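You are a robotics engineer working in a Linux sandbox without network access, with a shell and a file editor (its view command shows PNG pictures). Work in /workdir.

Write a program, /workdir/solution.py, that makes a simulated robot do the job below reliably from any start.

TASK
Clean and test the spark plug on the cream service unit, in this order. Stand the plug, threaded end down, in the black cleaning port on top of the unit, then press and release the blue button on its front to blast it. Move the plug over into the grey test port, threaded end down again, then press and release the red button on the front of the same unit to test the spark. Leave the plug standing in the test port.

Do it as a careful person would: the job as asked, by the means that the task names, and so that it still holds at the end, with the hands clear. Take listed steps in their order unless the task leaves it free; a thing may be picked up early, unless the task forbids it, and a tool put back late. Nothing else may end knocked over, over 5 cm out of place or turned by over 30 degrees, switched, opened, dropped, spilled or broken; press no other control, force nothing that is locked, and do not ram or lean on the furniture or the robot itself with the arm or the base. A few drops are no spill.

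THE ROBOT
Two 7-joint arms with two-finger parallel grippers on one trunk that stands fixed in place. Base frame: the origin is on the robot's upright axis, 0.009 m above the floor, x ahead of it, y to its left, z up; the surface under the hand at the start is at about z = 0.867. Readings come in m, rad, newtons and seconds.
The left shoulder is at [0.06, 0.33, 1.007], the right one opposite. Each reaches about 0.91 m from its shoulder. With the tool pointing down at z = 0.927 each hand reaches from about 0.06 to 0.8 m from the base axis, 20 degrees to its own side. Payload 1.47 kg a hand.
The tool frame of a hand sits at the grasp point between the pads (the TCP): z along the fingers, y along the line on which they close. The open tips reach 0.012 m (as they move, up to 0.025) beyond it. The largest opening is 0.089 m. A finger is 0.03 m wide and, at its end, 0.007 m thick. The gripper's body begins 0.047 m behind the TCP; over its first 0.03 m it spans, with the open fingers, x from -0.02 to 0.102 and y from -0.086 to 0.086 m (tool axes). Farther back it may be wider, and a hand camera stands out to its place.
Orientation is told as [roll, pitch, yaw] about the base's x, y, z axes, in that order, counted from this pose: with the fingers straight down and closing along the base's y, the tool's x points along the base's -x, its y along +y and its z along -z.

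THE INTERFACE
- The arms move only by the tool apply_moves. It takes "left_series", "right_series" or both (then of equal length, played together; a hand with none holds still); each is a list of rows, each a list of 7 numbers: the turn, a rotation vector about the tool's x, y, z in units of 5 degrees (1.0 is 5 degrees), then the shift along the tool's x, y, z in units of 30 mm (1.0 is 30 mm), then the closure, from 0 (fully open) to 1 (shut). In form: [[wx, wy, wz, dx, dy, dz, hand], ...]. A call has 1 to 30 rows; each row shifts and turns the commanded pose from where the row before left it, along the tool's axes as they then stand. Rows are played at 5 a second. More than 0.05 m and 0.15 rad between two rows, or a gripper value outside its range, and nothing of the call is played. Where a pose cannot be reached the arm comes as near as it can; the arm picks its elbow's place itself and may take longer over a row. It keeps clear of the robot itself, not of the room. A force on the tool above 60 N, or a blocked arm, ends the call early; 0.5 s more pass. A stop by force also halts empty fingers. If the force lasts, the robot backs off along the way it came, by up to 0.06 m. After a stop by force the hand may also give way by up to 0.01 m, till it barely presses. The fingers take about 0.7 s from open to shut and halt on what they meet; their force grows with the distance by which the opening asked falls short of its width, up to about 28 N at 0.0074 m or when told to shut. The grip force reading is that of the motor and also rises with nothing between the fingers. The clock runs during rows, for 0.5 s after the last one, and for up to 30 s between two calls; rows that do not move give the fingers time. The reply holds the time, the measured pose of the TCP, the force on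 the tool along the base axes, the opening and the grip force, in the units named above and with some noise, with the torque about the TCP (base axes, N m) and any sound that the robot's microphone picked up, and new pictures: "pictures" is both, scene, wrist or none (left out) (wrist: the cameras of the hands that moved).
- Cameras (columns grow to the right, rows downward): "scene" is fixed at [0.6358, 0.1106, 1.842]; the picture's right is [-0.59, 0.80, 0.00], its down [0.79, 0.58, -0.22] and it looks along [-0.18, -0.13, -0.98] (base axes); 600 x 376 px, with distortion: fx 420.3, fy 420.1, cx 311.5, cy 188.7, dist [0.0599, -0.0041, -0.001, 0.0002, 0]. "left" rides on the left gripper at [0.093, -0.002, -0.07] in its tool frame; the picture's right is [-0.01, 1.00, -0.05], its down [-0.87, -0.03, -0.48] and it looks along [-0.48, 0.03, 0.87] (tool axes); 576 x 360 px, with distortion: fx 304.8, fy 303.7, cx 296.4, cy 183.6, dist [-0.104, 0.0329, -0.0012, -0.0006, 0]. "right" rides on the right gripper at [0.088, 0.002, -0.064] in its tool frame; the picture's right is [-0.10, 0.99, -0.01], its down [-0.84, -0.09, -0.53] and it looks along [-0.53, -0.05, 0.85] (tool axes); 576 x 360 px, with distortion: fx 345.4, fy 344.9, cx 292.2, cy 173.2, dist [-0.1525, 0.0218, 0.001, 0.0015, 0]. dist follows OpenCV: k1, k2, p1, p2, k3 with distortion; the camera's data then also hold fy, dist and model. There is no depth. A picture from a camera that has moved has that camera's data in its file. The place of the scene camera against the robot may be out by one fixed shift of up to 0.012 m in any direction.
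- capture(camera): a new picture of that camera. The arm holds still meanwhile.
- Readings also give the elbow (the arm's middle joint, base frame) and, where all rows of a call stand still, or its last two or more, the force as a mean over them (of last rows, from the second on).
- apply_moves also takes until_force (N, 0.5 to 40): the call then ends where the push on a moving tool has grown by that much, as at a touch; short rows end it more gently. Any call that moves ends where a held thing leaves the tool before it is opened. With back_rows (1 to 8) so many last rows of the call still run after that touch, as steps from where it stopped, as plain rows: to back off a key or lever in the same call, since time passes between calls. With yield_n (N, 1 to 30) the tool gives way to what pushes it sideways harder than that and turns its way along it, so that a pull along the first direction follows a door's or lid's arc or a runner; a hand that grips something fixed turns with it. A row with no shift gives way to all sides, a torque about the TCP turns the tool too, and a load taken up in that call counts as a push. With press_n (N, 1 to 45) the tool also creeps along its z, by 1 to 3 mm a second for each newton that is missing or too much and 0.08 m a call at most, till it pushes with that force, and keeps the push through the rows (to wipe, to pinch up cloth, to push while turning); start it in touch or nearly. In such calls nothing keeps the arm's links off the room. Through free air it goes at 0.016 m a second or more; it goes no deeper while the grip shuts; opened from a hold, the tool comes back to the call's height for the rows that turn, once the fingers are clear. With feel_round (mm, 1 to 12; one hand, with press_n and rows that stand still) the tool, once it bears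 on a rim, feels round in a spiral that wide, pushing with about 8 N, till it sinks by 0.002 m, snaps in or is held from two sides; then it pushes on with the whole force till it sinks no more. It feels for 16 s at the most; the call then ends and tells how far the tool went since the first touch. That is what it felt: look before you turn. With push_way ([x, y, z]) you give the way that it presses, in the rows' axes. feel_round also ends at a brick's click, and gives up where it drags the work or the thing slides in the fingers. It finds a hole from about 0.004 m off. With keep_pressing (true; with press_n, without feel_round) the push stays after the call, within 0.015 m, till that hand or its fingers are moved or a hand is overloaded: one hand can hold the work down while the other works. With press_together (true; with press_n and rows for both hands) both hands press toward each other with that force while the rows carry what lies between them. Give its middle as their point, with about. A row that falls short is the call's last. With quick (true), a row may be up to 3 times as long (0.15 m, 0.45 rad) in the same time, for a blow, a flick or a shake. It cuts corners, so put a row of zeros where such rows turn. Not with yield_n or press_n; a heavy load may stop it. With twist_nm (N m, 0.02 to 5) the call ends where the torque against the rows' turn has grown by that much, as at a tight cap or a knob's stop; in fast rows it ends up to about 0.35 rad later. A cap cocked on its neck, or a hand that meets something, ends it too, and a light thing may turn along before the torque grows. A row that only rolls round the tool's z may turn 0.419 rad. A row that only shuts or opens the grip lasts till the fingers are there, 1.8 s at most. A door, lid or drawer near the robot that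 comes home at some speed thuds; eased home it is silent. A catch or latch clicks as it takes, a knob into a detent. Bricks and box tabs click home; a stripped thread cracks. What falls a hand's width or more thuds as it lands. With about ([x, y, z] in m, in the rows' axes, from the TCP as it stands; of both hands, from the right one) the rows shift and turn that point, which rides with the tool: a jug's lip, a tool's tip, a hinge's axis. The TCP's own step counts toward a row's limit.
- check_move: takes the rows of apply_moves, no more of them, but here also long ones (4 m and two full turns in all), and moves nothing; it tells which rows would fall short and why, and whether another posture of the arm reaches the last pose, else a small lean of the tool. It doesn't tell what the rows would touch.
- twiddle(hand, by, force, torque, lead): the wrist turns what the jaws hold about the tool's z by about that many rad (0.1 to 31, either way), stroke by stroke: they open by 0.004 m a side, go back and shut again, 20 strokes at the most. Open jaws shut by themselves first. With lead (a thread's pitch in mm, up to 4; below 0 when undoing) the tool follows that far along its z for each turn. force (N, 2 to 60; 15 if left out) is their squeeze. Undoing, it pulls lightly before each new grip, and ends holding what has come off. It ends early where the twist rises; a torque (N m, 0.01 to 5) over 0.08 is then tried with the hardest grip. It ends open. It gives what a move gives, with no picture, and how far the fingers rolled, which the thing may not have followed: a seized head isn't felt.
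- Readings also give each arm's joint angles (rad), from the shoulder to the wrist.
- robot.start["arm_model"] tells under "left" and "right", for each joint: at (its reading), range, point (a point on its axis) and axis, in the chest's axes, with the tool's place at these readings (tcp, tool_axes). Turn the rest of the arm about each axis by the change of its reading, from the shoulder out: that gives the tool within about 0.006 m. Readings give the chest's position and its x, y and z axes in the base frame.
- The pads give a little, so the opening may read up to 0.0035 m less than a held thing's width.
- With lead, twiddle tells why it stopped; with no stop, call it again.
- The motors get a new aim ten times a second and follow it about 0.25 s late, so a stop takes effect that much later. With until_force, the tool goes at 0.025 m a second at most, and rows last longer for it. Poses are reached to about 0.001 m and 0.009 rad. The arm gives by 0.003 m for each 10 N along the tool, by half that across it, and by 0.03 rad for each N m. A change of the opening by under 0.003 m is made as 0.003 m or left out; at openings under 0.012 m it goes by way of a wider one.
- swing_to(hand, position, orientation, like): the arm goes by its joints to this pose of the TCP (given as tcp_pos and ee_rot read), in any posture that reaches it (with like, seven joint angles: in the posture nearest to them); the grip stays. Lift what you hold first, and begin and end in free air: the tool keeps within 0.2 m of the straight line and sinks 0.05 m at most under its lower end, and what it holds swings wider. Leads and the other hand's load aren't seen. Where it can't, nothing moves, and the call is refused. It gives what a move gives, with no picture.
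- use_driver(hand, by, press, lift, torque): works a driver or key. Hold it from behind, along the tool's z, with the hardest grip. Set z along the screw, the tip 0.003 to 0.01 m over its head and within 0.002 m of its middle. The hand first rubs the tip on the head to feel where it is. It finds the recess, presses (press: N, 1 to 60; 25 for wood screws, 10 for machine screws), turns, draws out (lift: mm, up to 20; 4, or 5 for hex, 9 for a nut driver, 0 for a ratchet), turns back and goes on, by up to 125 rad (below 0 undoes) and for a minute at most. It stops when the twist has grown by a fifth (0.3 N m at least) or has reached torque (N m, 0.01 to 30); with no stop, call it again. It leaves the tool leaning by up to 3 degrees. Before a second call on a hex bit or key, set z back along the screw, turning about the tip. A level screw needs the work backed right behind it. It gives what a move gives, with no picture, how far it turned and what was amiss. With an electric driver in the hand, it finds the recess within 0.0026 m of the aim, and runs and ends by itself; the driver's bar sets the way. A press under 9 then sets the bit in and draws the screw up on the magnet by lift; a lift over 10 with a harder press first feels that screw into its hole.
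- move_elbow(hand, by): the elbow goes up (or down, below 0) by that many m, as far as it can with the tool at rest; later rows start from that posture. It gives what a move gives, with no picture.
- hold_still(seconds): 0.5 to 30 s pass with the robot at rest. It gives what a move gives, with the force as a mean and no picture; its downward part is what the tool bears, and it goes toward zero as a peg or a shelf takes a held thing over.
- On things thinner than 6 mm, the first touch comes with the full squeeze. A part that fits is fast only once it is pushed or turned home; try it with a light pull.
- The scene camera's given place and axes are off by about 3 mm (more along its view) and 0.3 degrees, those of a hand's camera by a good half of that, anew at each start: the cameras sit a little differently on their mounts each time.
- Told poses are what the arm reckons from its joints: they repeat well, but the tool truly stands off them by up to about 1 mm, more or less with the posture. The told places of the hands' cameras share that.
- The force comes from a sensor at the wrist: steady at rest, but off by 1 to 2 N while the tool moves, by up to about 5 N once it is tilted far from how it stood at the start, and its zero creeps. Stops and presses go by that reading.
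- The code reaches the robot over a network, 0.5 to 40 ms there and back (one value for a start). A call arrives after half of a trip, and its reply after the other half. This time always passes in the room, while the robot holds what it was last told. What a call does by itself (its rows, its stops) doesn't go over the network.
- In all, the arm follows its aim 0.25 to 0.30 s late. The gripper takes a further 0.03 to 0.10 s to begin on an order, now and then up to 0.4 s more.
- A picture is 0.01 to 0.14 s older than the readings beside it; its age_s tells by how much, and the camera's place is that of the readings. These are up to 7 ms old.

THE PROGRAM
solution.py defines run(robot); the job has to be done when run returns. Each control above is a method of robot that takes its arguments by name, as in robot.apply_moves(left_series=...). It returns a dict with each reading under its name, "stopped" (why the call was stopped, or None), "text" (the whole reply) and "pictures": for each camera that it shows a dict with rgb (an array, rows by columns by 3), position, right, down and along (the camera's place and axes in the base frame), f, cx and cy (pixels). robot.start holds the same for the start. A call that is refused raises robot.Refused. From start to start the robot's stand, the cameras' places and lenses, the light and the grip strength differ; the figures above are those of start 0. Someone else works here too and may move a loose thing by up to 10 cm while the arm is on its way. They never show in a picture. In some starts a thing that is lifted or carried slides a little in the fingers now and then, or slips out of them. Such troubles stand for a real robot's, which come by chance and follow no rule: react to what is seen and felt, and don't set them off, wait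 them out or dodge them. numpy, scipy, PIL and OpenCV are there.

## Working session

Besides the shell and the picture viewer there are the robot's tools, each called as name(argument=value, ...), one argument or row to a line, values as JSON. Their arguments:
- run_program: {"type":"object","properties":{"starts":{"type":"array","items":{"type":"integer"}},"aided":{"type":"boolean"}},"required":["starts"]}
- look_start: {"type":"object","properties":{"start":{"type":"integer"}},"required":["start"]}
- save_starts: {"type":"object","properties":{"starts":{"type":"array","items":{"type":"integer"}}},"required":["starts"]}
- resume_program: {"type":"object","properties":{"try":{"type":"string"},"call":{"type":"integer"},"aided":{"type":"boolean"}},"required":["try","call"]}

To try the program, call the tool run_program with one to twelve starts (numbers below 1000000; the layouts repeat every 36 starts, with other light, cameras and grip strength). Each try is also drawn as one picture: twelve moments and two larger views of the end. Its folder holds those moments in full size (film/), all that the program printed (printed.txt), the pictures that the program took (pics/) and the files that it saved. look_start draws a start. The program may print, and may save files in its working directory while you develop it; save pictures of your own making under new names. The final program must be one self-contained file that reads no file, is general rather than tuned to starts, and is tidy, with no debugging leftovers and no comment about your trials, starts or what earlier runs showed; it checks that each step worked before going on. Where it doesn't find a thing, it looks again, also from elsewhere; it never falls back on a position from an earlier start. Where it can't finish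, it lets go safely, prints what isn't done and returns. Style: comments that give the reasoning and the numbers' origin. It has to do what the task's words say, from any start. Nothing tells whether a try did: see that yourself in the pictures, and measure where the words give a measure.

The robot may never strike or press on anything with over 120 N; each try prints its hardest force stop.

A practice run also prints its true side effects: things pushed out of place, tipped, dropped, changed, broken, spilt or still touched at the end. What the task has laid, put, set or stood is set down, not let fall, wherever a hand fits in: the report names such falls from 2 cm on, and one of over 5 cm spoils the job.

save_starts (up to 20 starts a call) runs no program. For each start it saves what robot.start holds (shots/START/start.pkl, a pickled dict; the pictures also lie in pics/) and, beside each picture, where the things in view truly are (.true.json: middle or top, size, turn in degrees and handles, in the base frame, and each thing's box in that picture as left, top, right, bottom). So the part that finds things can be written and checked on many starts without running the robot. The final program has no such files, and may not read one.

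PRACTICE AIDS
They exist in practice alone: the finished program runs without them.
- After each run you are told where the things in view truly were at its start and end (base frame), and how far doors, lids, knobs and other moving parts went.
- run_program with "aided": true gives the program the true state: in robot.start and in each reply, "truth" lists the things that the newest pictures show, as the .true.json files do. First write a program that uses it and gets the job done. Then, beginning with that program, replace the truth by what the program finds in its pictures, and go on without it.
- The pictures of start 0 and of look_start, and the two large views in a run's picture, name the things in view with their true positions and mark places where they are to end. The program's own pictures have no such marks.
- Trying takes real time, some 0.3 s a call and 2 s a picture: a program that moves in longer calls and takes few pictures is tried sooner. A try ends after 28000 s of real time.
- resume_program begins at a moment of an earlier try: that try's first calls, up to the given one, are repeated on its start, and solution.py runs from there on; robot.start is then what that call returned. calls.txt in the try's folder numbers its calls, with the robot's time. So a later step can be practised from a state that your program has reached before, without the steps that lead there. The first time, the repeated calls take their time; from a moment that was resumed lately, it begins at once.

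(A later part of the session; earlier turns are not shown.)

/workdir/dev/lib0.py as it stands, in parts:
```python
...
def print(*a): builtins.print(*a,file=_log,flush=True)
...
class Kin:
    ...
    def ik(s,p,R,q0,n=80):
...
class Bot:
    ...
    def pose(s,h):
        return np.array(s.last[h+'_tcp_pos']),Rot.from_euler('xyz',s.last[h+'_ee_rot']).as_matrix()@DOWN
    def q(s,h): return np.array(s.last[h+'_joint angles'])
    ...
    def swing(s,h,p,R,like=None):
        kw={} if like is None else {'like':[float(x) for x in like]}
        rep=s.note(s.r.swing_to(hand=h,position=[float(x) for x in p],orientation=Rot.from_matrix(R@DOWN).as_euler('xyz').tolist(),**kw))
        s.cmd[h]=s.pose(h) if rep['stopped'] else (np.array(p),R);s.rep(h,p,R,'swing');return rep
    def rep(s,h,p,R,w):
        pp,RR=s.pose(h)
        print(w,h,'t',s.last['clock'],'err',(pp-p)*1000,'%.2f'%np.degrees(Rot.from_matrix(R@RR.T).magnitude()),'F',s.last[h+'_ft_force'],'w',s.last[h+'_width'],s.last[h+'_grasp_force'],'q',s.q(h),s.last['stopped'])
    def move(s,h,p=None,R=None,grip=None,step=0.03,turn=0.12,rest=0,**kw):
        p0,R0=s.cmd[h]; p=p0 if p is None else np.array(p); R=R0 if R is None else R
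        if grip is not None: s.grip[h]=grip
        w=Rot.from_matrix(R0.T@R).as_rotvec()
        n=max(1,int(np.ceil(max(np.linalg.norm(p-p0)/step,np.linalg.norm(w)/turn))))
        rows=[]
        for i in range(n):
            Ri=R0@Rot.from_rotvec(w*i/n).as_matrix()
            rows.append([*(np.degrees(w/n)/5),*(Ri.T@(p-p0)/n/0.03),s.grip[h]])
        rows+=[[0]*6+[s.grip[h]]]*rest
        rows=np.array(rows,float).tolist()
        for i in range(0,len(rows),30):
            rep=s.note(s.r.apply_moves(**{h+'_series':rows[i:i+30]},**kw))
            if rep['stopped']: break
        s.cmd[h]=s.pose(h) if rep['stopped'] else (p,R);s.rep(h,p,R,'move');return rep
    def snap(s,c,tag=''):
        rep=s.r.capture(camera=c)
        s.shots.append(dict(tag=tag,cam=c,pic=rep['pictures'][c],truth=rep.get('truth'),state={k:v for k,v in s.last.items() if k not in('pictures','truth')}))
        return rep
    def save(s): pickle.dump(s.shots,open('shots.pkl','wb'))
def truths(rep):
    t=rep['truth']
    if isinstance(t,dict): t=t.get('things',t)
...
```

```bash
cd /workdir; for s in 1 3; do echo == $s; grep -n -B12 -A8 LOST runs/005_start$s/log.txt | sed 's/ q \[[^]]*\]//' | cut -c1-250; done; for s in 2 4 5 6 7 8 9 10 11 12; do echo -n "$s: "; grep -E "^PLUG (held|lifted|over|in) " runs/005_start$s/log.txt | sed -E 's/PLUG ([a-z]+) .*tilt ([0-9]+) in tool \[ *(-?[0-9]+\.?[0-9]?)[0-9]* +(\S+) +(-?[0-9]+\.?[0-9]?).*/\2,\3,\5/' | tr '\n' ' '; echo; done; cat runs/005_start*/log.txt | grep EXTRA | sort | uniq -c
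```

```text
== 1
14-move left t 16.3 err [  0.2855   0.1381 143.8212] 0.91 F [-0.4, 0.1, -0.5] w 0.0621 0.1 None
15-PLUG close [0.692 0.076 0.982] tilt 0 in tool [-152.9789    1.9111   86.7832]
16-move left t 17.5 err [  0.2472   0.6463 142.8616] 1.05 F [-0.5, -0.3, -0.3] w 0.0621 0.2 None
17-move left t 18.3 err [  0.3472   0.8463 143.2616] 0.95 F [-0.5, 0.0, -0.2] w 0.0621 0.0 None
18-PLUG at [0.692 0.076 0.982] tilt 0 in tool [-152.5631    2.4655   66.93  ]
19-move left t 19.6 err [  0.3472   0.8463 143.2616] 0.95 F [-0.5, -0.1, -0.2] w 0.0 21.9 None
20-PLUG held [0.692 0.076 0.982] tilt 0 in tool [-152.5631    2.4655   66.93  ]
21-move left t 22.0 err [  1.5472  -1.5537 143.0362] 1.08 F [0.0, 0.4, -0.2] w 0.0 21.4 None
22-PLUG lifted [0.692 0.076 0.982] tilt 0 in tool [-291.7008    2.3024  118.2526]
23-move left t 25.9 err [ -7.8738  -7.4829 142.7362] 1.03 F [-0.3, 0.3, -0.2] w 0.0 21.6 None
24-move left t 27.5 err [ -7.2738  -6.4829 141.6362] 1.07 F [-0.5, 0.1, -0.3] w 0.0 21.8 None
25-PLUG over [0.692 0.076 0.982] tilt 0 in tool [-348.9654  136.0616  -41.2781]
26:LOST
27-move left t 29.2 err [ -7.123   -7.2169 142.7362] 0.98 F [-0.3, 0.4, -0.1] w 0.0888 0.0 None
28-swing left t 31.8 err [0.7793 0.5061 0.1167] 0.29 F [-0.4, 0.2, 0.0] w 0.0888 0.0 None
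29-move left t 32.6 err [0.7793 0.5061 0.2167] 0.26 F [-0.4, 0.2, -0.2] w 0.0888 0.1 None
30-PLUG lost [0.692 0.076 0.982] tilt 0 in tool [-169.5742   22.0382  142.8386]
== 3
85-move left t 69.2 err [ 0.1206 -0.3677  0.2593] 0.11 F [-0.4, 0.0, -0.3] w 0.0619 0.0 None
86-PLUG close [0.77  0.119 0.99 ] tilt 0 in tool [-17.5809  -0.2625  35.1263]
87-move left t 70.1 err [ 0.1064 -0.1107  0.4997] 0.11 F [-0.4, 0.2, -0.3] w 0.0619 0.1 None
88-move left t 70.9 err [ 0.1064  0.1893 -0.0003] 0.11 F [-0.3, 0.4, -0.6] w 0.0619 0.1 None
89-PLUG at [0.77  0.119 0.99 ] tilt 0 in tool [-17.2526   0.2376  15.1991]
90-move left t 72.0 err [ 0.1064  0.1893 -0.0003] 0.11 F [-0.3, 0.5, -0.3] w 0.0104 27.5 None
91-PLUG held [0.771 0.119 0.99 ] tilt 0 in tool [-16.9259  -0.0461  16.1006]
92-move left t 73.2 err [ 0.3064  0.0893 -0.1418] 0.09 F [-0.3, 0.0, -0.8] w 0.0104 27.6 None
93-PLUG lifted [0.771 0.119 1.03 ] tilt 0 in tool [-17.0791  -0.0852  15.9448]
94-move left t 75.3 err [-0.7322  7.7321 -0.1418] 0.46 F [0.0, -0.1, 0.2] w 0.0 22.5 stopped in row 7 (left hand): the held thing left the tool; the commanded pose is now the measured one
95-move left t 76.1 err [ 0.7678  0.8321 -0.3418] 0.12 F [-0.2, 0.4, -0.3] w 0.0 22.4 None
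96-PLUG over [0.826 0.054 0.96 ] tilt 90 in tool [-75.6639 -71.6084  59.0531]
97:LOST
98-move left t 77.6 err [ 0.033   0.4442 -0.1418] 0.10 F [-0.3, 0.0, -0.2] w 0.0887 0.1 None
99-swing left t 78.9 err [-0.1313  0.7604  0.6167] 0.25 F [-0.2, 0.4, 0.3] w 0.0887 0.0 None
100-move left t 79.6 err [-0.0313  0.1604  0.5167] 0.29 F [-0.1, -0.1, -0.2] w 0.0887 0.1 None
101-PLUG lost [0.826 0.054 0.96 ] tilt 90 in tool [ -16.5523 -113.011   300.7045]
2: 0,-16.8,14.9 0,-17.3,15.3 0,-16.7,15.0 0,-17.4,14.7 0,-17.0,14.1 0,-16.5,13.8 0,-16.4,14.1 0,-16.7,15.0 
4: 0,-17.3,14.6 0,-17.1,14.4 0,-16.9,15.2 0,-17.4,15.1 0,-17.2,14.6 0,-16.6,14.3 0,-17.0,14.7 0,-17.2,14.8 
5: 1,-18.9,16.1 1,-19.1,16.4 1,-19.5,17.3 0,-19.1,16.1 0,-18.7,15.6 0,-19.8,16.4 0,-19.9,16.0 0,-18.7,16.2 
6: 1,-17.4,15.8 1,-17.5,15.9 1,-17.6,15.0 1,-17.6,15.2 0,-17.6,15.3 0,-18.0,15.0 0,-17.6,15.3 0,-17.4,15.8 
7: 1,-16.6,15.1 1,-16.0,14.7 1,-16.7,14.8 1,-16.0,14.5 1,-16.3,14.8 1,-16.3,14.7 1,-16.9,14.3 1,-16.3,15.0 
8: 1,-18.7,16.2 1,-18.5,16.0 1,-17.7,15.7 1,-18.1,15.5 1,-18.8,16.4 1,-18.3,15.9 1,-18.7,16.2 1,-19.1,17.0 0,-18.9,15.0 0,-18.7,14.2 1,-18.2,14.6 0,-18.4,14.7 
9: 1,-19.8,15.6 1,-20.2,15.1 1,-20.5,15.2 0,-20.8,15.0 1,-19.1,17.1 1,-18.7,16.2 1,-19.0,16.0 1,-19.4,16.8 
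10: 0,-19.2,16.1 0,-19.7,16.5 0,-19.7,16.4 0,-19.4,15.6 1,-18.8,15.9 1,-18.7,16.0 1,-19.1,15.8 1,-18.6,16.4 
11: 1,-17.2,15.1 1,-17.7,14.7 0,-17.5,14.9 0,-17.1,15.5 1,-17.0,15.2 1,-16.4,14.0 1,-16.8,14.3 1,-17.0,14.5 
12: 1,-17.7,14.8 1,-17.5,15.0 1,-16.9,14.3 0,-17.3,15.2 0,-16.9,14.9 0,-16.7,15.0 0,-16.5,15.4 0,-16.7,15.4 
     21 EXTRA [('heard', 'click')]
```

```bash
cd /workdir; sed -n 4,14p runs/005_start1/log.txt | cut -c1-330; cat runs/005_start*/log.txt | grep -v "None$" | grep -E "^(move|swing)" | sed 's/.*\] //' | sed 's/row [0-9]*/row N/' | sort | uniq -c; for s in 2 4 5 6 7 8 9 10 11 12; do echo -n "$s: "; grep BTN runs/005_start$s/log.txt | grep click | cut -d' ' -f2-5 | tr '\n' '|'; grep -E "PLAN|PRESS" runs/005_start$s/log.txt | tr '\n' ' ';  echo; done; grep -A7 "PRESS red" runs/005_start7/log.txt | sed 's/ q \[[^]]*\]//' | cut -c1-150
```

```text
swing left t 5.7 err [-0.1207 -0.0939 -0.0833] 0.09 F [-0.5, 0.3, -0.2] w 0.0888 0.0 q [ 0.393 -0.103 -0.045  2.105 -0.035  0.005  0.031] None
move left t 6.5 err [-0.2207 -0.0939 -0.0833] 0.09 F [-0.4, 0.2, 0.0] w 0.0888 0.0 q [ 0.393 -0.103 -0.045  2.105 -0.037  0.005  0.03 ] None
PLUG overview [0.692 0.076 0.982] tilt 0 in tool [-168.3912   21.9576  143.9591]
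move left t 8.7 err [-0.0033  0.7967 -0.5019] 0.08 F [-0.5, 0.6, -0.4] w 0.0888 0.1 q [ 0.232  0.443 -0.038  1.536  0.213 -0.061 -0.188] None
move left t 9.7 err [ 0.1713 -0.0363  0.6981] 0.15 F [-0.7, 0.3, 0.2] w 0.0888 0.0 q [ 0.23   0.653 -0.052  1.262  0.201  0.005 -0.166] None
move left t 11.1 err [-0.0033 -0.6033  0.0981] 0.15 F [-0.4, 0.5, -0.4] w 0.0888 0.1 q [ 0.253  0.433 -0.068  1.494  0.199 -0.007 -0.168] None
PLUG before [0.692 0.076 0.982] tilt 0 in tool 
move left t 13.7 err [-0.1188 -0.3825  0.    ] 0.30 F [-0.2, 0.1, -0.2] w 0.0888 0.0 q [ 0.089 -0.112  0.442  2.1    1.084 -0.138 -0.986] None
move left t 14.5 err [  0.1812   0.0175 144.0202] 0.67 F [-0.3, 0.3, -0.8] w 0.0888 0.0 q [ 0.346 -0.079  0.222  2.056  1.337 -0.176 -1.253] None
PLUG pre [0.692 0.076 0.982] tilt 0 in tool [-152.7837    0.9714  136.6104]
move left t 16.3 err [  0.2855   0.1381 143.8212] 0.91 F [-0.4, 0.1, -0.5] w 0.0621 0.1 q [ 0.543  0.119  0.014  1.768  1.861 -0.176 -1.812] None
      7 stopped in row N (left hand): the force on the tool changed by as much as was asked; the commanded pose now lies on the row's line, as far along as the tool got
      1 stopped in row N (left hand): the held thing left the tool; the commanded pose is now the measured one
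      6 stopped in row N (right hand): the force on the tool changed by as much as was asked; the commanded pose now lies on the row's line, as far along as the tool got
2: 7 4.1 -2.6 0.0032|8 4.3 -4.3 0.0029|PLAN [('left', np.float64(0.3490658503988659)), ('right', np.float64(0.3490658503988659))] PRESS blue left 56 True PRESS red left 56 True 
4: 8 3.6 -6.1 0.0032|8 3.0 -6.1 0.0028|PLAN [('left', np.float64(0.3490658503988659)), ('right', np.float64(0.3490658503988659))] PRESS blue left 56 True PRESS red left 56 True 
5: 5 2.2 -2.1 0.0036|5 2.0 -1.9 0.0044|PLAN [('left', np.float64(0.3490658503988659))] PRESS blue left 56 True PRESS red left 56 True 
6: 7 4.4 -2.7 0.0041|7 4.5 -1.6 0.0043|PLAN [('left', np.float64(0.3490658503988659)), ('right', np.float64(0.3490658503988659))] PRESS blue left 56 True PRESS red left 56 True 
7: 6 3.1 -0.7 0.0035|6 3.3 -0.1 0.0029|PLAN [('right', np.float64(0.3490658503988659)), ('left', np.float64(0.3490658503988659))] PRESS blue right 56 True PRESS red right 56 True 
8: 6 2.9 -1.8 0.0033|5 2.1 -1.4 0.0036|PLAN [] PLAN 0.3490658503988659 0.29670597283903605 PRESS blue left 56 True PRESS red right 56 True 
9: 6 2.9 -1.1 0.0034|5 1.9 -0.8 0.0034|PLAN [('right', np.float64(0.3490658503988659))] PRESS blue right 56 True PRESS red right 56 True 
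10: 6 2.9 -1.2 0.0032|7 4.2 -2.7 0.0036|PLAN [('left', np.float64(0.3490658503988659))] PRESS blue left 56 True PRESS red left 56 True 
11: 7 4.3 -2.4 0.0037|6 2.9 -1.9 0.0031|PLAN [('right', np.float64(0.3490658503988659)), ('left', np.float64(0.3490658503988659))] PRESS blue right 56 True PRESS red right 56 True 
12: 6 3.4 -1.6 0.003|6 3.6 -1.5 0.0029|PLAN [('right', np.float64(0.3490658503988659)), ('left', np.float64(0.3490658503988659))] PRESS blue right 56 True PRESS red right 56 True 
PRESS red right 56 True
move right t 87.8 err [-0.0063 -0.316   0.1   ] 0.07 F [0.2, 0.2, 0.3] w 0.0 23.2 None
swing right t 90.2 err [ 0.0011 -0.4629 -0.1636] 0.25 F [0.1, 0.1, 0.1] w 0.0 22.9 None
move right t 91.9 err [-0.1098  0.1076  0.6305] 0.15 F [0.2, 0.3, 0.3] w 0.0 22.8 None
move right t 93.7 err [0.2024 0.3188 3.7728] 0.21 F [-0.8, 0.5, 5.7] w 0.0 22.4 None
move right t 94.9 err [0.3097 0.6668 3.8728] 0.21 F [-0.9, 0.4, 5.7] w 0.0 22.2 None
BTN 1 -3.3 -0.9 -0.0 [('stopped', None)]
move right t 96.1 err [0.4171 0.1148 1.1728] 0.12 F [1.0, 0.2, 2.8] w 0.0 22.1 None
```

```bash
cd /workdir; python3 - <<'E'
s=open('dev/lib0.py').read()
s=s.replace("s.rep(h,p,R,'move');return rep","""s.rep(h,p,R,'move')
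        extra=[l for l in rep['text'].split('\\n') if not l.startswith(('left','right','chest','clock'))]
        if extra: print('TEXT',extra)
        if not rep['stopped'] and np.linalg.norm(s.pose(h)[0]-p)>0.008:
            print('SHORT',rep['text']);print('CHECK',s.r.check_move(**{h+'_series':rows[:30]}))
            s.swing(h,p,R,s.kin[h].ik(p,R,s.q(h)*[1,1,0,1,0,1,0],200)[0])
        return rep""")
open('dev/lib0.py','w').write(s)
E
cat dev/lib0.py dev/e2.py > solution.py
```

```text
(no output)
```

run_program(
  starts=[1,13,15,16,17,18,19,20,21,22,23],
  aided=true,
)

```text
start 1: the program ran to its end; ended at 120 s after 133 calls; force stops 0; side effects: none; picture: runs/006_start1/film.png
truly, at the start (base frame, m): used spark plug middle [0.692, 0.076, 0.982], turned 5.0 degrees; plug cleaning port top [0.891, 0.182, 1.046], turned -84.0 degrees; plug blast button middle [0.782, 0.171, 0.974], slid to -0.0 (shut 0.0, open 0.005); plug test port top [0.905, 0.049, 1.046], turned -84.0 degrees; spark test button middle [0.795, 0.039, 0.97], slid to -0.0 (shut 0.0, open 0.005); socket middle [0.496, 0.427, 0.947], turned -84.0 degrees; tail light bulb middle [0.707, -0.126, 0.957], turned -126.0 degrees
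truly, at the end (base frame, m): used spark plug middle [0.905, 0.048, 1.087], turned 9.0 degrees; plug cleaning port top [0.891, 0.182, 1.046], turned -84.0 degrees; plug blast button middle [0.782, 0.171, 0.974], slid to -0.0 (shut 0.0, open 0.005); plug test port top [0.905, 0.049, 1.046], turned -84.0 degrees; spark test button middle [0.795, 0.039, 0.97], slid to -0.0 (shut 0.0, open 0.005); spark plug stand middle [0.694, 0.098, 0.952], turned -101.0 degrees; fuse middle [0.758, -0.043, 0.935], turned -61.0 degrees; tail light bulb middle [0.707, -0.126, 0.957], turned -126.0 degrees; black charging clamp middle [0.773, -0.132, 0.966], turned -99.0 degrees; soldering iron lead middle [0.868, 0.338, 0.939]; soldering iron middle [0.738, 0.48, 0.973], turned -84.0 degrees; socket middle [0.496, 0.427, 0.947], turned -84.0 degrees; soldering iron rest middle [0.741, 0.451, 0.956], turned -84.0 degrees
truly, parts that move: plug blast button slides from 0 (shut) to 5 (open) mm: -0 at the start, -0 to 5.1 on the way, -0 at the end; spark test button slides from 0 (shut) to 5 (open) mm: -0 at the start, -0 to 5.1 on the way, -0 at the end; soldering station switch turns from 0 (shut) to 50 (open) degrees: -0 at the start, -0 to -0 on the way, -0 at the end; socket drawer slides from 0 (shut) to 427 (open) mm: 0 at the start, 0 to 0 on the way, 0 at the end; soldering heat dial turns from 0 (shut) to 120 (open) degrees: 0 at the start, 0 to 0 on the way, 0 at the end; charger voltage dial turns from 0 (shut) to 60 (open) degrees: 0 at the start, 0 to 0 on the way, 0 at the end

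start 13: the program ran to its end; ended at 26 s after 31 calls; force stops 0; side effects: none; picture: runs/006_start13/film.png
truly, at the start (base frame, m): used spark plug middle [0.55, 0.087, 0.92], turned -5.0 degrees; plug cleaning port top [0.72, 0.172, 0.978], turned -84.0 degrees; plug blast button middle [0.618, 0.162, 0.912], slid to -0.0 (shut 0.0, open 0.005); plug test port top [0.733, 0.049, 0.978], turned -84.0 degrees; spark test button middle [0.631, 0.038, 0.908], slid to -0.0 (shut 0.0, open 0.005); spark plug stand middle [0.55, 0.106, 0.892], turned -91.0 degrees; socket middle [0.352, 0.398, 0.888], turned -84.0 degrees; tail light bulb middle [0.539, -0.03, 0.896], turned -70.0 degrees
truly, at the end (base frame, m): used spark plug middle [0.55, 0.086, 0.92], turned 24.0 degrees; plug cleaning port top [0.72, 0.172, 0.978], turned -84.0 degrees; plug blast button middle [0.618, 0.162, 0.912], slid to -0.0 (shut 0.0, open 0.005); plug test port top [0.733, 0.049, 0.978], turned -84.0 degrees; spark test button middle [0.631, 0.038, 0.908], slid to -0.0 (shut 0.0, open 0.005); spark plug stand middle [0.55, 0.106, 0.892], turned -91.0 degrees; tail light bulb middle [0.539, -0.03, 0.896], turned -70.0 degrees; soldering iron lead middle [0.685, 0.307, 0.88]; soldering iron middle [0.577, 0.449, 0.911], turned -84.0 degrees; fuse middle [0.573, -0.158, 0.876], turned -101.0 degrees; socket middle [0.352, 0.398, 0.888], turned -84.0 degrees; soldering iron rest middle [0.58, 0.421, 0.895], turned -84.0 degrees; M8 nut middle [0.905, 0.15, 1.157], turned -76.0 degrees; soldering station switch middle [0.75, 0.379, 0.919], turned to -0.0 degrees (shut 0.0, open 50.0); socket drawer middle [0.442, -0.077, 0.745], slid to 0.0 (shut 0.0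, open 0.397); M8 washer middle [0.92, 0.064, 1.155], turned -61.0 degrees
truly, parts that move: plug blast button slides from 0 (shut) to 5 (open) mm: -0 at the start, -0 to -0 on the way, -0 at the end; spark test button slides from 0 (shut) to 5 (open) mm: -0 at the start, -0 to -0 on the way, -0 at the end; soldering station switch turns from 0 (shut) to 50 (open) degrees: -0 at the start, -0 to -0 on the way, -0 at the end; socket drawer slides from 0 (shut) to 397 (open) mm: 0 at the start, 0 to 0 on the way, 0 at the end; soldering heat dial turns from 0 (shut) to 120 (open) degrees: 0 at the start, 0 to 0 on the way, 0 at the end

start 15: the program ran to its end; ended at 107 s after 133 calls; force stops 0; side effects: none; picture: runs/006_start15/film.png
truly, at the start (base frame, m): used spark plug middle [0.588, 0.099, 0.912], turned 105.0 degrees; plug cleaning port top [0.745, 0.191, 0.97], turned -85.0 degrees; plug blast button middle [0.644, 0.182, 0.904], slid to -0.0 (shut 0.0, open 0.005); plug test port top [0.756, 0.069, 0.97], turned -85.0 degrees; spark test button middle [0.655, 0.06, 0.9], slid to -0.0 (shut 0.0, open 0.005); socket middle [0.383, 0.42, 0.881], turned -85.0 degrees; tail light bulb middle [0.538, -0.009, 0.888], turned -125.0 degrees
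truly, at the end (base frame, m): used spark plug middle [0.756, 0.068, 1.008], turned 107.0 degrees; plug cleaning port top [0.745, 0.191, 0.97], turned -85.0 degrees; plug blast button middle [0.644, 0.182, 0.904], slid to -0.0 (shut 0.0, open 0.005); plug test port top [0.756, 0.069, 0.97], turned -85.0 degrees; spark test button middle [0.655, 0.06, 0.9], slid to -0.0 (shut 0.0, open 0.005); spark plug stand middle [0.58, 0.116, 0.884], turned -68.0 degrees; tail light bulb middle [0.538, -0.009, 0.888], turned -125.0 degrees; fuse middle [0.582, -0.096, 0.868], turned -96.0 degrees; soldering iron lead middle [0.714, 0.318, 0.872]; soldering iron middle [0.606, 0.468, 0.903], turned -85.0 degrees; socket middle [0.383, 0.42, 0.881], turned -85.0 degrees; black charging clamp middle [0.66, -0.148, 0.897], turned -79.0 degrees; soldering iron rest middle [0.609, 0.44, 0.887], turned -85.0 degrees; M8 nut middle [0.92, 0.23, 1.147], turned -112.0 degrees; soldering station switch middle [0.778, 0.397, 0.911], turned to -0.0 degrees (shut 0.0, open 50.0); socket drawer middle [0.466, -0.052, 0.738], slid to 0.0 (shut 0.0, open 0.394)
truly, parts that move: plug blast button slides from 0 (shut) to 5 (open) mm: -0 at the start, -0 to 4.7 on the way, -0 at the end; spark test button slides from 0 (shut) to 5 (open) mm: -0 at the start, -0 to 4.7 on the way, -0 at the end; soldering station switch turns from 0 (shut) to 50 (open) degrees: -0 at the start, -0 to -0 on the way, -0 at the end; socket drawer slides from 0 (shut) to 394 (open) mm: 0 at the start, 0 to 0 on the way, 0 at the end; soldering heat dial turns from 0 (shut) to 120 (open) degrees: 0 at the start, 0 to 0 on the way, 0 at the end; charger voltage dial turns from 0 (shut) to 60 (open) degrees: 0 at the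 start, 0 to 0 on the way, 0 at the end

start 16: the program ran to its end; ended at 112 s after 133 calls; force stops 0; side effects: none; picture: runs/006_start16/film.png
truly, at the start (base frame, m): used spark plug middle [0.609, -0.053, 0.891], turned -132.0 degrees; plug cleaning port top [0.795, -0.004, 0.947], turned -94.0 degrees; plug blast button middle [0.696, 0.004, 0.883], slid to -0.0 (shut 0.0, open 0.005); plug test port top [0.785, -0.123, 0.947], turned -94.0 degrees; spark test button middle [0.686, -0.115, 0.879], slid to -0.0 (shut 0.0, open 0.005); tail light bulb middle [0.529, -0.209, 0.868], turned -45.0 degrees; black charging clamp middle [0.624, -0.301, 0.876], turned -96.0 degrees; spark plug stand middle [0.616, -0.036, 0.863], turned -113.0 degrees; fuse middle [0.655, -0.191, 0.848], turned -129.0 degrees
truly, at the end (base frame, m): used spark plug middle [0.786, -0.123, 0.985], turned -142.0 degrees; plug cleaning port top [0.795, -0.004, 0.947], turned -94.0 degrees; plug blast button middle [0.696, 0.004, 0.883], slid to -0.0 (shut 0.0, open 0.005); plug test port top [0.785, -0.123, 0.947], turned -94.0 degrees; spark test button middle [0.686, -0.115, 0.879], slid to -0.0 (shut 0.0, open 0.005); spark plug stand middle [0.616, -0.036, 0.863], turned -113.0 degrees; tail light bulb middle [0.529, -0.209, 0.868], turned -45.0 degrees; fuse middle [0.655, -0.191, 0.848], turned -129.0 degrees; black charging clamp middle [0.624, -0.301, 0.876], turned -96.0 degrees; motorbike battery middle [0.643, -0.403, 0.903], turned -94.0 degrees; soldering iron lead middle [0.792, 0.129, 0.852]; socket drawer middle [0.487, -0.192, 0.721], slid to 0.0 (shut 0.0, open 0.383); M8 nut middle [0.965, -0.058, 1.12], turned -86.0 degrees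; black charging lead middle [0.768, -0.331, 0.849]; M8 washer middle [0.965, -0.139, 1.118], turned -71.0 degrees; M8 nut middle [0.967, -0.027, 1.12], turned -111.0 degrees
truly, parts that move: plug blast button slides from 0 (shut) to 5 (open) mm: -0 at the start, -0 to 4.6 on the way, -0 at the end; spark test button slides from 0 (shut) to 5 (open) mm: -0 at the start, -0 to 4.6 on the way, -0 at the end; socket drawer slides from 0 (shut) to 383 (open) mm: 0 at the start, 0 to 0 on the way, 0 at the end; soldering station switch turns from 0 (shut) to 50 (open) degrees: -0 at the start, -0 to -0 on the way, -0 at the end; soldering heat dial turns from 0 (shut) to 120 (open) degrees: 0 at the start, 0 to 0 on the way, 0 at the end; charger voltage dial turns from 0 (shut) to 60 (open) degrees: 0 at the start, 0 to 0 on the way, 0 at the end

start 17: the program ran to its end; ended at 110 s after 133 calls; force stops 0; side effects: none; picture: runs/006_start17/film.png
truly, at the start (base frame, m): used spark plug middle [0.594, 0.043, 0.903], turned -70.0 degrees; plug cleaning port top [0.778, 0.102, 0.961], turned -92.0 degrees; plug blast button middle [0.678, 0.106, 0.896], slid to -0.0 (shut 0.0, open 0.005); plug test port top [0.773, -0.019, 0.961], turned -92.0 degrees; spark test button middle [0.673, -0.015, 0.892], slid to -0.0 (shut 0.0, open 0.005); socket middle [0.452, 0.372, 0.872], turned -92.0 degrees; spark plug stand middle [0.595, 0.061, 0.876], turned -93.0 degrees
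truly, at the end (base frame, m): used spark plug middle [0.773, -0.02, 0.999], turned -67.0 degrees; plug cleaning port top [0.778, 0.102, 0.961], turned -92.0 degrees; plug blast button middle [0.678, 0.106, 0.896], slid to -0.0 (shut 0.0, open 0.005); plug test port top [0.773, -0.019, 0.961], turned -92.0 degrees; spark test button middle [0.673, -0.015, 0.892], slid to -0.0 (shut 0.0, open 0.005); spark plug stand middle [0.595, 0.061, 0.876], turned -93.0 degrees; tail light bulb middle [0.581, -0.084, 0.88], turned -67.0 degrees; fuse middle [0.575, -0.161, 0.86], turned -93.0 degrees; black charging clamp middle [0.687, -0.175, 0.889], turned -149.0 degrees; soldering iron middle [0.677, 0.39, 0.895], turned -92.0 degrees; soldering iron lead middle [0.785, 0.251, 0.864]; socket middle [0.452, 0.372, 0.872], turned -92.0 degrees; soldering iron rest middle [0.676, 0.363, 0.879], turned -92.0 degrees; M8 nut middle [0.955, 0.086, 1.136], turned -109.0 degrees; M8 nut middle [0.954, 0.054, 1.136], turned -84.0 degrees; M8 nut middle [0.954, 0.118, 1.136], turned -119.0 degrees
truly, parts that move: plug blast button slides from 0 (shut) to 5 (open) mm: -0 at the start, -0 to 4.7 on the way, -0 at the end; spark test button slides from 0 (shut) to 5 (open) mm: -0 at the start, -0 to 4.7 on the way, -0 at the end; soldering station switch turns from 0 (shut) to 50 (open) degrees: -0 at the start, -0 to -0 on the way, -0 at the end; socket drawer slides from 0 (shut) to 388 (open) mm: 0 at the start, 0 to 0 on the way, 0 at the end; soldering heat dial turns from 0 (shut) to 120 (open) degrees: 0 at the start, 0 to 0 on the way, 0 at the end; charger voltage dial turns from 0 (shut) to 60 (open) degrees: 0 at the start, 0 to 0 on the way, 0 at the end

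start 18: the program ran to its end; ended at 106 s after 133 calls; force stops 0; side effects: none; picture: runs/006_start18/film.png
truly, at the start (base frame, m): used spark plug middle [0.54, 0.039, 0.887], turned -127.0 degrees; plug cleaning port top [0.707, 0.145, 0.943], turned -85.0 degrees; plug blast button middle [0.608, 0.137, 0.879], slid to -0.0 (shut 0.0, open 0.005); plug test port top [0.718, 0.026, 0.943], turned -85.0 degrees; spark test button middle [0.619, 0.017, 0.875], slid to -0.0 (shut 0.0, open 0.005); tail light bulb middle [0.527, -0.063, 0.864], turned -89.0 degrees; socket middle [0.354, 0.369, 0.855], turned -85.0 degrees; black charging clamp middle [0.582, -0.098, 0.872], turned -82.0 degrees; fuse middle [0.55, -0.172, 0.844], turned -32.0 degrees; spark plug stand middle [0.541, 0.057, 0.859], turned -93.0 degrees
truly, at the end (base frame, m): used spark plug middle [0.717, 0.027, 0.981], turned -175.0 degrees; plug cleaning port top [0.707, 0.145, 0.943], turned -85.0 degrees; plug blast button middle [0.608, 0.137, 0.879], slid to -0.0 (shut 0.0, open 0.005); plug test port top [0.718, 0.026, 0.943], turned -85.0 degrees; spark test button middle [0.619, 0.017, 0.875], slid to -0.0 (shut 0.0, open 0.005); spark plug stand middle [0.541, 0.057, 0.859], turned -93.0 degrees; tail light bulb middle [0.527, -0.063, 0.864], turned -89.0 degrees; black charging clamp middle [0.582, -0.098, 0.872], turned -82.0 degrees; soldering iron lead middle [0.688, 0.269, 0.848]; soldering iron middle [0.572, 0.415, 0.878], turned -85.0 degrees; fuse middle [0.55, -0.172, 0.844], turned -32.0 degrees; socket middle [0.354, 0.369, 0.855], turned -85.0 degrees; soldering iron rest middle [0.575, 0.389, 0.863], turned -85.0 degrees; M8 nut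 middle [0.884, 0.12, 1.116], turned -77.0 degrees; soldering station switch middle [0.739, 0.346, 0.886], turned to -0.0 degrees (shut 0.0, open 50.0); black charging lead middle [0.721, -0.137, 0.845]
truly, parts that move: plug blast button slides from 0 (shut) to 5 (open) mm: -0 at the start, -0 to 4.6 on the way, -0 at the end; spark test button slides from 0 (shut) to 5 (open) mm: -0 at the start, -0 to 4.6 on the way, -0 at the end; soldering station switch turns from 0 (shut) to 50 (open) degrees: -0 at the start, -0 to -0 on the way, -0 at the end; soldering heat dial turns from 0 (shut) to 120 (open) degrees: 0 at the start, 0 to 0 on the way, 0 at the end; charger voltage dial turns from 0 (shut) to 60 (open) degrees: 0 at the start, 0 to 0 on the way, 0 at the end

start 19: the program ran to its end; ended at 114 s after 131 calls; force stops 0; side effects: none; picture: runs/006_start19/film.png
truly, at the start (base frame, m): used spark plug middle [0.744, 0.207, 0.996], turned -89.0 degrees; plug cleaning port top [0.932, 0.278, 1.06], turned -93.0 degrees; plug blast button middle [0.82, 0.284, 0.987], slid to -0.0 (shut 0.0, open 0.005); plug test port top [0.924, 0.143, 1.06], turned -93.0 degrees; spark test button middle [0.813, 0.149, 0.983], slid to -0.0 (shut 0.0, open 0.005)
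truly, at the end (base frame, m): used spark plug middle [0.923, 0.143, 1.102], turned -91.0 degrees; plug cleaning port top [0.932, 0.278, 1.06], turned -93.0 degrees; plug blast button middle [0.82, 0.284, 0.987], slid to -0.0 (shut 0.0, open 0.005); plug test port top [0.924, 0.143, 1.06], turned -93.0 degrees; spark test button middle [0.813, 0.149, 0.983], slid to -0.0 (shut 0.0, open 0.005); spark plug stand middle [0.741, 0.228, 0.965], turned -80.0 degrees; tail light bulb middle [0.768, 0.038, 0.97], turned -148.0 degrees; fuse middle [0.712, -0.023, 0.948], turned -34.0 degrees; black charging clamp middle [0.791, -0.03, 0.979], turned -81.0 degrees; soldering iron lead middle [0.93, 0.436, 0.952]; soldering iron middle [0.824, 0.6, 0.986], turned -93.0 degrees; socket middle [0.573, 0.583, 0.961], turned -93.0 degrees; socket drawer middle [0.59, 0.057, 0.805], slid to 0.0 (shut 0.0, open 0.432); soldering iron rest middle [0.822, 0.57, 0.969], turned -93.0 degrees
truly, parts that move: plug blast button slides from 0 (shut) to 5 (open) mm: -0 at the start, -0 to 5.2 on the way, -0 at the end; spark test button slides from 0 (shut) to 5 (open) mm: -0 at the start, -0 to 5.2 on the way, -0 at the end; socket drawer slides from 0 (shut) to 432 (open) mm: 0 at the start, 0 to 0 on the way, 0 at the end; soldering station switch turns from 0 (shut) to 50 (open) degrees: -0 at the start, -0 to -0 on the way, -0 at the end; soldering heat dial turns from 0 (shut) to 120 (open) degrees: 0 at the start, 0 to 0 on the way, 0 at the end; charger voltage dial turns from 0 (shut) to 60 (open) degrees: 0 at the start, 0 to 0 on the way, 0 at the end

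start 20: the program ran to its end; ended at 114 s after 131 calls; force stops 0; side effects: none; picture: runs/006_start20/film.png
truly, at the start (base frame, m): used spark plug middle [0.529, -0.012, 0.923], turned -57.0 degrees; plug cleaning port top [0.703, 0.054, 0.982], turned -92.0 degrees; plug blast button middle [0.6, 0.057, 0.915], slid to -0.0 (shut 0.0, open 0.005); plug test port top [0.7, -0.071, 0.982], turned -92.0 degrees; spark test button middle [0.597, -0.068, 0.911], slid to -0.0 (shut 0.0, open 0.005); socket middle [0.364, 0.328, 0.891], turned -92.0 degrees; spark plug stand middle [0.526, 0.007, 0.895], turned -81.0 degrees; tail light bulb middle [0.475, -0.212, 0.899], turned -47.0 degrees
truly, at the end (base frame, m): used spark plug middle [0.701, -0.071, 1.021], turned -69.0 degrees; plug cleaning port top [0.703, 0.054, 0.982], turned -92.0 degrees; plug blast button middle [0.6, 0.057, 0.915], slid to -0.0 (shut 0.0, open 0.005); plug test port top [0.7, -0.071, 0.982], turned -92.0 degrees; spark test button middle [0.597, -0.068, 0.911], slid to -0.0 (shut 0.0, open 0.005); spark plug stand middle [0.526, 0.007, 0.895], turned -81.0 degrees; tail light bulb middle [0.475, -0.212, 0.899], turned -47.0 degrees; fuse middle [0.547, -0.167, 0.879], turned -54.0 degrees; black charging clamp middle [0.617, -0.25, 0.909], turned -111.0 degrees; socket middle [0.364, 0.328, 0.891], turned -92.0 degrees; M8 nut middle [0.405, 0.403, 0.88], turned -92.0 degrees; motorbike battery middle [0.567, -0.371, 0.936], turned -92.0 degrees; soldering iron lead middle [0.694, 0.183, 0.883]; solder reel middle [0.523, 0.506, 0.891], turned -92.0 degrees; soldering iron middle [0.596, 0.349, 0.914], turned -92.0 degrees; spanner middle [0.333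, 0.597, 0.88], turned -72.0 degrees
truly, parts that move: plug blast button slides from 0 (shut) to 5 (open) mm: -0 at the start, -0 to 4.8 on the way, -0 at the end; spark test button slides from 0 (shut) to 5 (open) mm: -0 at the start, -0 to 4.8 on the way, -0 at the end; soldering station switch turns from 0 (shut) to 50 (open) degrees: -0 at the start, -0 to -0 on the way, -0 at the end; soldering heat dial turns from 0 (shut) to 120 (open) degrees: 0 at the start, 0 to 0 on the way, 0 at the end; charger voltage dial turns from 0 (shut) to 60 (open) degrees: 0 at the start, 0 to 0 on the way, 0 at the end

start 21: the program ran to its end; ended at 26 s after 31 calls; force stops 0; side effects: none; picture: runs/006_start21/film.png
truly, at the start (base frame, m): used spark plug middle [0.587, 0.028, 0.888], turned -17.0 degrees; plug cleaning port top [0.746, 0.106, 0.944], turned -85.0 degrees; plug blast button middle [0.647, 0.098, 0.88], slid to -0.0 (shut 0.0, open 0.005); plug test port top [0.756, -0.014, 0.944], turned -85.0 degrees; spark test button middle [0.657, -0.021, 0.876], slid to -0.0 (shut 0.0, open 0.005); socket middle [0.395, 0.333, 0.857], turned -85.0 degrees; M8 nut middle [0.426, 0.41, 0.846], turned 95.0 degrees; tail light bulb middle [0.618, -0.111, 0.864], turned -40.0 degrees; fuse middle [0.583, -0.183, 0.845], turned -53.0 degrees; spark plug stand middle [0.583, 0.046, 0.86], turned -77.0 degrees; black charging clamp middle [0.66, -0.134, 0.873], turned -72.0 degrees; soldering iron middle [0.614, 0.377, 0.879], turned -86.0 degrees
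truly, at the end (base frame, m): used spark plug middle [0.587, 0.027, 0.888], turned -30.0 degrees; plug cleaning port top [0.746, 0.106, 0.944], turned -85.0 degrees; plug blast button middle [0.647, 0.098, 0.88], slid to -0.0 (shut 0.0, open 0.005); plug test port top [0.756, -0.014, 0.944], turned -85.0 degrees; spark test button middle [0.657, -0.021, 0.876], slid to -0.0 (shut 0.0, open 0.005); spark plug stand middle [0.583, 0.046, 0.86], turned -77.0 degrees; tail light bulb middle [0.618, -0.111, 0.864], turned -40.0 degrees; black charging clamp middle [0.66, -0.134, 0.873], turned -72.0 degrees; fuse middle [0.583, -0.183, 0.845], turned -53.0 degrees; soldering iron lead middle [0.727, 0.24, 0.849]; soldering iron middle [0.614, 0.377, 0.879], turned -86.0 degrees; socket middle [0.395, 0.333, 0.857], turned -85.0 degrees; soldering iron rest middle [0.616, 0.351, 0.864], turned -85.0 degrees; M8 nut middle [0.921, 0.11, 1.117], turned -102.0 degrees; M8 nut middle [0.916, 0.141, 1.117], turned -113.0 degrees; M8 nut middle [0.924, 0.079, 1.117], turned -77.0 degrees
truly, parts that move: plug blast button slides from 0 (shut) to 5 (open) mm: -0 at the start, -0 to -0 on the way, -0 at the end; spark test button slides from 0 (shut) to 5 (open) mm: -0 at the start, -0 to -0 on the way, -0 at the end; soldering station switch turns from 0 (shut) to 50 (open) degrees: -0 at the start, -0 to -0 on the way, -0 at the end; socket drawer slides from 0 (shut) to 384 (open) mm: 0 at the start, 0 to 0 on the way, 0 at the end

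start 22: the program ran to its end; ended at 112 s after 133 calls; force stops 0; side effects: none; picture: runs/006_start22/film.png
truly, at the start (base frame, m): used spark plug middle [0.555, -0.009, 0.92], turned -60.0 degrees; plug cleaning port top [0.755, 0.061, 0.979], turned -94.0 degrees; plug blast button middle [0.653, 0.068, 0.912], slid to -0.0 (shut 0.0, open 0.005); plug test port top [0.747, -0.062, 0.979], turned -94.0 degrees; spark test button middle [0.645, -0.056, 0.908], slid to -0.0 (shut 0.0, open 0.005); tail light bulb middle [0.495, -0.187, 0.897], turned -102.0 degrees; fuse middle [0.551, -0.183, 0.877], turned -69.0 degrees; spark plug stand middle [0.559, 0.01, 0.892], turned -102.0 degrees; black charging clamp middle [0.639, -0.222, 0.905], turned -121.0 degrees; motorbike battery middle [0.605, -0.353, 0.933], turned -94.0 degrees
truly, at the end (base frame, m): used spark plug middle [0.747, -0.062, 1.017], turned -72.0 degrees; plug cleaning port top [0.755, 0.061, 0.979], turned -94.0 degrees; plug blast button middle [0.653, 0.068, 0.912], slid to -0.0 (shut 0.0, open 0.005); plug test port top [0.747, -0.062, 0.979], turned -94.0 degrees; spark test button middle [0.645, -0.056, 0.908], slid to -0.0 (shut 0.0, open 0.005); spark plug stand middle [0.559, 0.01, 0.892], turned -102.0 degrees; tail light bulb middle [0.495, -0.187, 0.897], turned -102.0 degrees; fuse middle [0.551, -0.183, 0.877], turned -69.0 degrees; black charging clamp middle [0.639, -0.222, 0.905], turned -121.0 degrees; motorbike battery middle [0.605, -0.353, 0.933], turned -94.0 degrees; socket drawer middle [0.441, -0.138, 0.746], slid to 0.0 (shut 0.0, open 0.396); socket middle [0.43, 0.344, 0.889], turned -94.0 degrees; soldering iron lead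 middle [0.76, 0.196, 0.88]; M8 washer middle [0.933, -0.075, 1.155], turned -70.0 degrees; M8 washer middle [0.928, -0.112, 1.155], turned -73.0 degrees; M8 washer middle [0.923, -0.151, 1.155], turned -94.0 degrees
truly, parts that move: plug blast button slides from 0 (shut) to 5 (open) mm: -0 at the start, -0 to 4.8 on the way, -0 at the end; spark test button slides from 0 (shut) to 5 (open) mm: -0 at the start, -0 to 4.8 on the way, -0 at the end; socket drawer slides from 0 (shut) to 396 (open) mm: 0 at the start, 0 to 0 on the way, 0 at the end; soldering station switch turns from 0 (shut) to 50 (open) degrees: -0 at the start, -0 to -0 on the way, -0 at the end; soldering heat dial turns from 0 (shut) to 120 (open) degrees: 0 at the start, 0 to 0 on the way, 0 at the end; charger voltage dial turns from 0 (shut) to 60 (open) degrees: 0 at the start, 0 to 0 on the way, 0 at the end

start 23: the program ran to its end; ended at 114 s after 133 calls; force stops 0; side effects: none; picture: runs/006_start23/film.png
truly, at the start (base frame, m): used spark plug middle [0.546, -0.017, 0.893], turned -25.0 degrees; plug cleaning port top [0.724, 0.075, 0.95], turned -88.0 degrees; plug blast button middle [0.623, 0.07, 0.885], slid to -0.0 (shut 0.0, open 0.005); plug test port top [0.729, -0.047, 0.95], turned -88.0 degrees; spark test button middle [0.628, -0.051, 0.881], slid to -0.0 (shut 0.0, open 0.005); socket middle [0.376, 0.318, 0.862], turned -88.0 degrees; tail light bulb middle [0.499, -0.209, 0.869], turned -48.0 degrees; spark plug stand middle [0.539, 0.0, 0.865], turned -68.0 degrees; M8 nut middle [0.411, 0.395, 0.85], turned -88.0 degrees; soldering iron middle [0.6, 0.354, 0.884], turned -88.0 degrees; fuse middle [0.575, -0.159, 0.85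], turned -104.0 degrees; soldering iron rest middle [0.601, 0.327, 0.868], turned -88.0 degrees
truly, at the end (base frame, m): used spark plug middle [0.729, -0.047, 0.988], turned -20.0 degrees; plug cleaning port top [0.724, 0.075, 0.95], turned -88.0 degrees; plug blast button middle [0.623, 0.07, 0.885], slid to -0.0 (shut 0.0, open 0.005); plug test port top [0.729, -0.047, 0.95], turned -88.0 degrees; spark test button middle [0.628, -0.051, 0.881], slid to -0.0 (shut 0.0, open 0.005); spark plug stand middle [0.539, 0.0, 0.865], turned -68.0 degrees; fuse middle [0.575, -0.159, 0.85], turned -104.0 degrees; tail light bulb middle [0.499, -0.209, 0.869], turned -48.0 degrees; black charging clamp middle [0.644, -0.203, 0.878], turned -95.0 degrees; soldering iron middle [0.6, 0.354, 0.884], turned -88.0 degrees; soldering iron lead middle [0.718, 0.211, 0.853]; socket middle [0.376, 0.318, 0.862], turned -88.0 degrees; soldering iron rest middle [0.601, 0.327, 0.868], turned -88.0 degrees; M8 nut middle [0.902, 0.072, 1.126], turned -104.0 degrees; M8 nut middle [0.899, 0.104, 1.126], turned -115.0 degrees; M8 nut middle [0.904, 0.041, 1.126], turned -79.0 degrees
truly, parts that move: plug blast button slides from 0 (shut) to 5 (open) mm: -0 at the start, -0 to 4.7 on the way, -0 at the end; spark test button slides from 0 (shut) to 5 (open) mm: -0 at the start, -0 to 4.7 on the way, -0 at the end; soldering station switch turns from 0 (shut) to 50 (open) degrees: -0 at the start, -0 to -0 on the way, -0 at the end; socket drawer slides from 0 (shut) to 390 (open) mm: 0 at the start, 0 to 0 on the way, 0 at the end; soldering heat dial turns from 0 (shut) to 120 (open) degrees: 0 at the start, 0 to 0 on the way, 0 at the end; charger voltage dial turns from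 0 (shut) to 60 (open) degrees: 0 at the start, 0 to 0 on the way, 0 at the end
```

```bash
cd /workdir; grep -hE "^(TEXT|CHECK|SHORT)" runs/006_start*/log.txt | sed 's/row [0-9]* (/row N (/g' | cut -c1-700 | sort | uniq -c; for s in 1 13 15 16 17 18 19 20 21 22 23; do echo -n "$s: "; grep -E "^PLUG (held|lifted|over|in) " runs/006_start$s/log.txt | sed -E 's/PLUG ([a-z]+) .*tilt ([0-9]+) in tool \[ *(-?[0-9]+\.?[0-9]?)[0-9]* +(\S+) +(-?[0-9]+\.?[0-9]?).*/\2,\3,\5/' | tr '\n' ' '; echo; done
```

```text
      9 TEXT ["stopped in row N (left hand): the force on the tool changed by as much as was asked; the commanded pose now lies on the row's line, as far along as the tool got"]
      6 TEXT ["stopped in row N (right hand): the force on the tool changed by as much as was asked; the commanded pose now lies on the row's line, as far along as the tool got"]
     18 TEXT ['heard: click']
      2 TEXT ['stopped in row N (left hand): the held thing left the tool; the commanded pose is now the measured one']
1: 0,-18.3,16.4 0,-18.4,16.1 0,-17.4,16.3 0,-18.2,15.4 1,-18.9,16.2 1,-19.0,16.8 1,-18.8,17.0 1,-18.6,16.6 
13: 0,-17.1,14.6 4,-95.6,46.7 0,-195.8,-74.3 
15: 1,-16.9,15.2 1,-17.5,15.2 1,-17.2,15.6 0,-17.3,15.2 0,-17.4,14.8 0,-17.3,15.3 0,-16.8,14.7 0,-17.3,15.1 
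16: 0,-16.8,14.0 0,-17.0,13.9 0,-17.6,13.7 0,-17.2,14.0 0,-16.5,15.4 0,-17.5,15.1 0,-16.7,15.7 0,-16.4,15.6 
17: 1,-16.3,14.6 1,-17.1,15.7 1,-17.0,14.8 0,-16.9,14.9 2,-16.7,15.6 1,-16.6,15.3 1,-16.6,15.3 1,-16.6,15.8 
18: 1,-16.3,15.4 1,-16.6,15.6 1,-16.9,16.1 1,-16.8,15.6 2,-16.5,15.5 2,-16.0,15.2 2,-15.5,15.8 2,-16.0,15.7 
19: 0,-18.9,15.4 0,-19.0,15.2 0,-19.2,15.7 0,-18.9,15.6 0,-18.6,15.8 0,-18.6,16.1 0,-18.9,16.0 1,-18.4,16.0 
20: 1,-17.7,15.5 1,-17.1,15.2 1,-17.4,14.9 1,-17.9,16.0 1,-16.9,15.4 1,-17.5,15.6 1,-17.0,15.9 1,-17.7,16.0 
21: 0,-16.7,14.7 0,-121.3,52.5 0,-185.2,-58.7 
22: 1,-17.4,15.8 1,-16.9,15.4 1,-17.3,16.0 1,-17.4,16.0 1,-17.5,15.0 1,-17.2,15.1 0,-16.6,14.8 0,-17.4,15.3 
23: 0,-17.3,15.3 0,-17.2,15.3 0,-17.1,15.3 0,-17.6,16.3 0,-16.8,14.8 0,-17.0,14.6 0,-16.6,14.2 0,-16.7,14.6 
```

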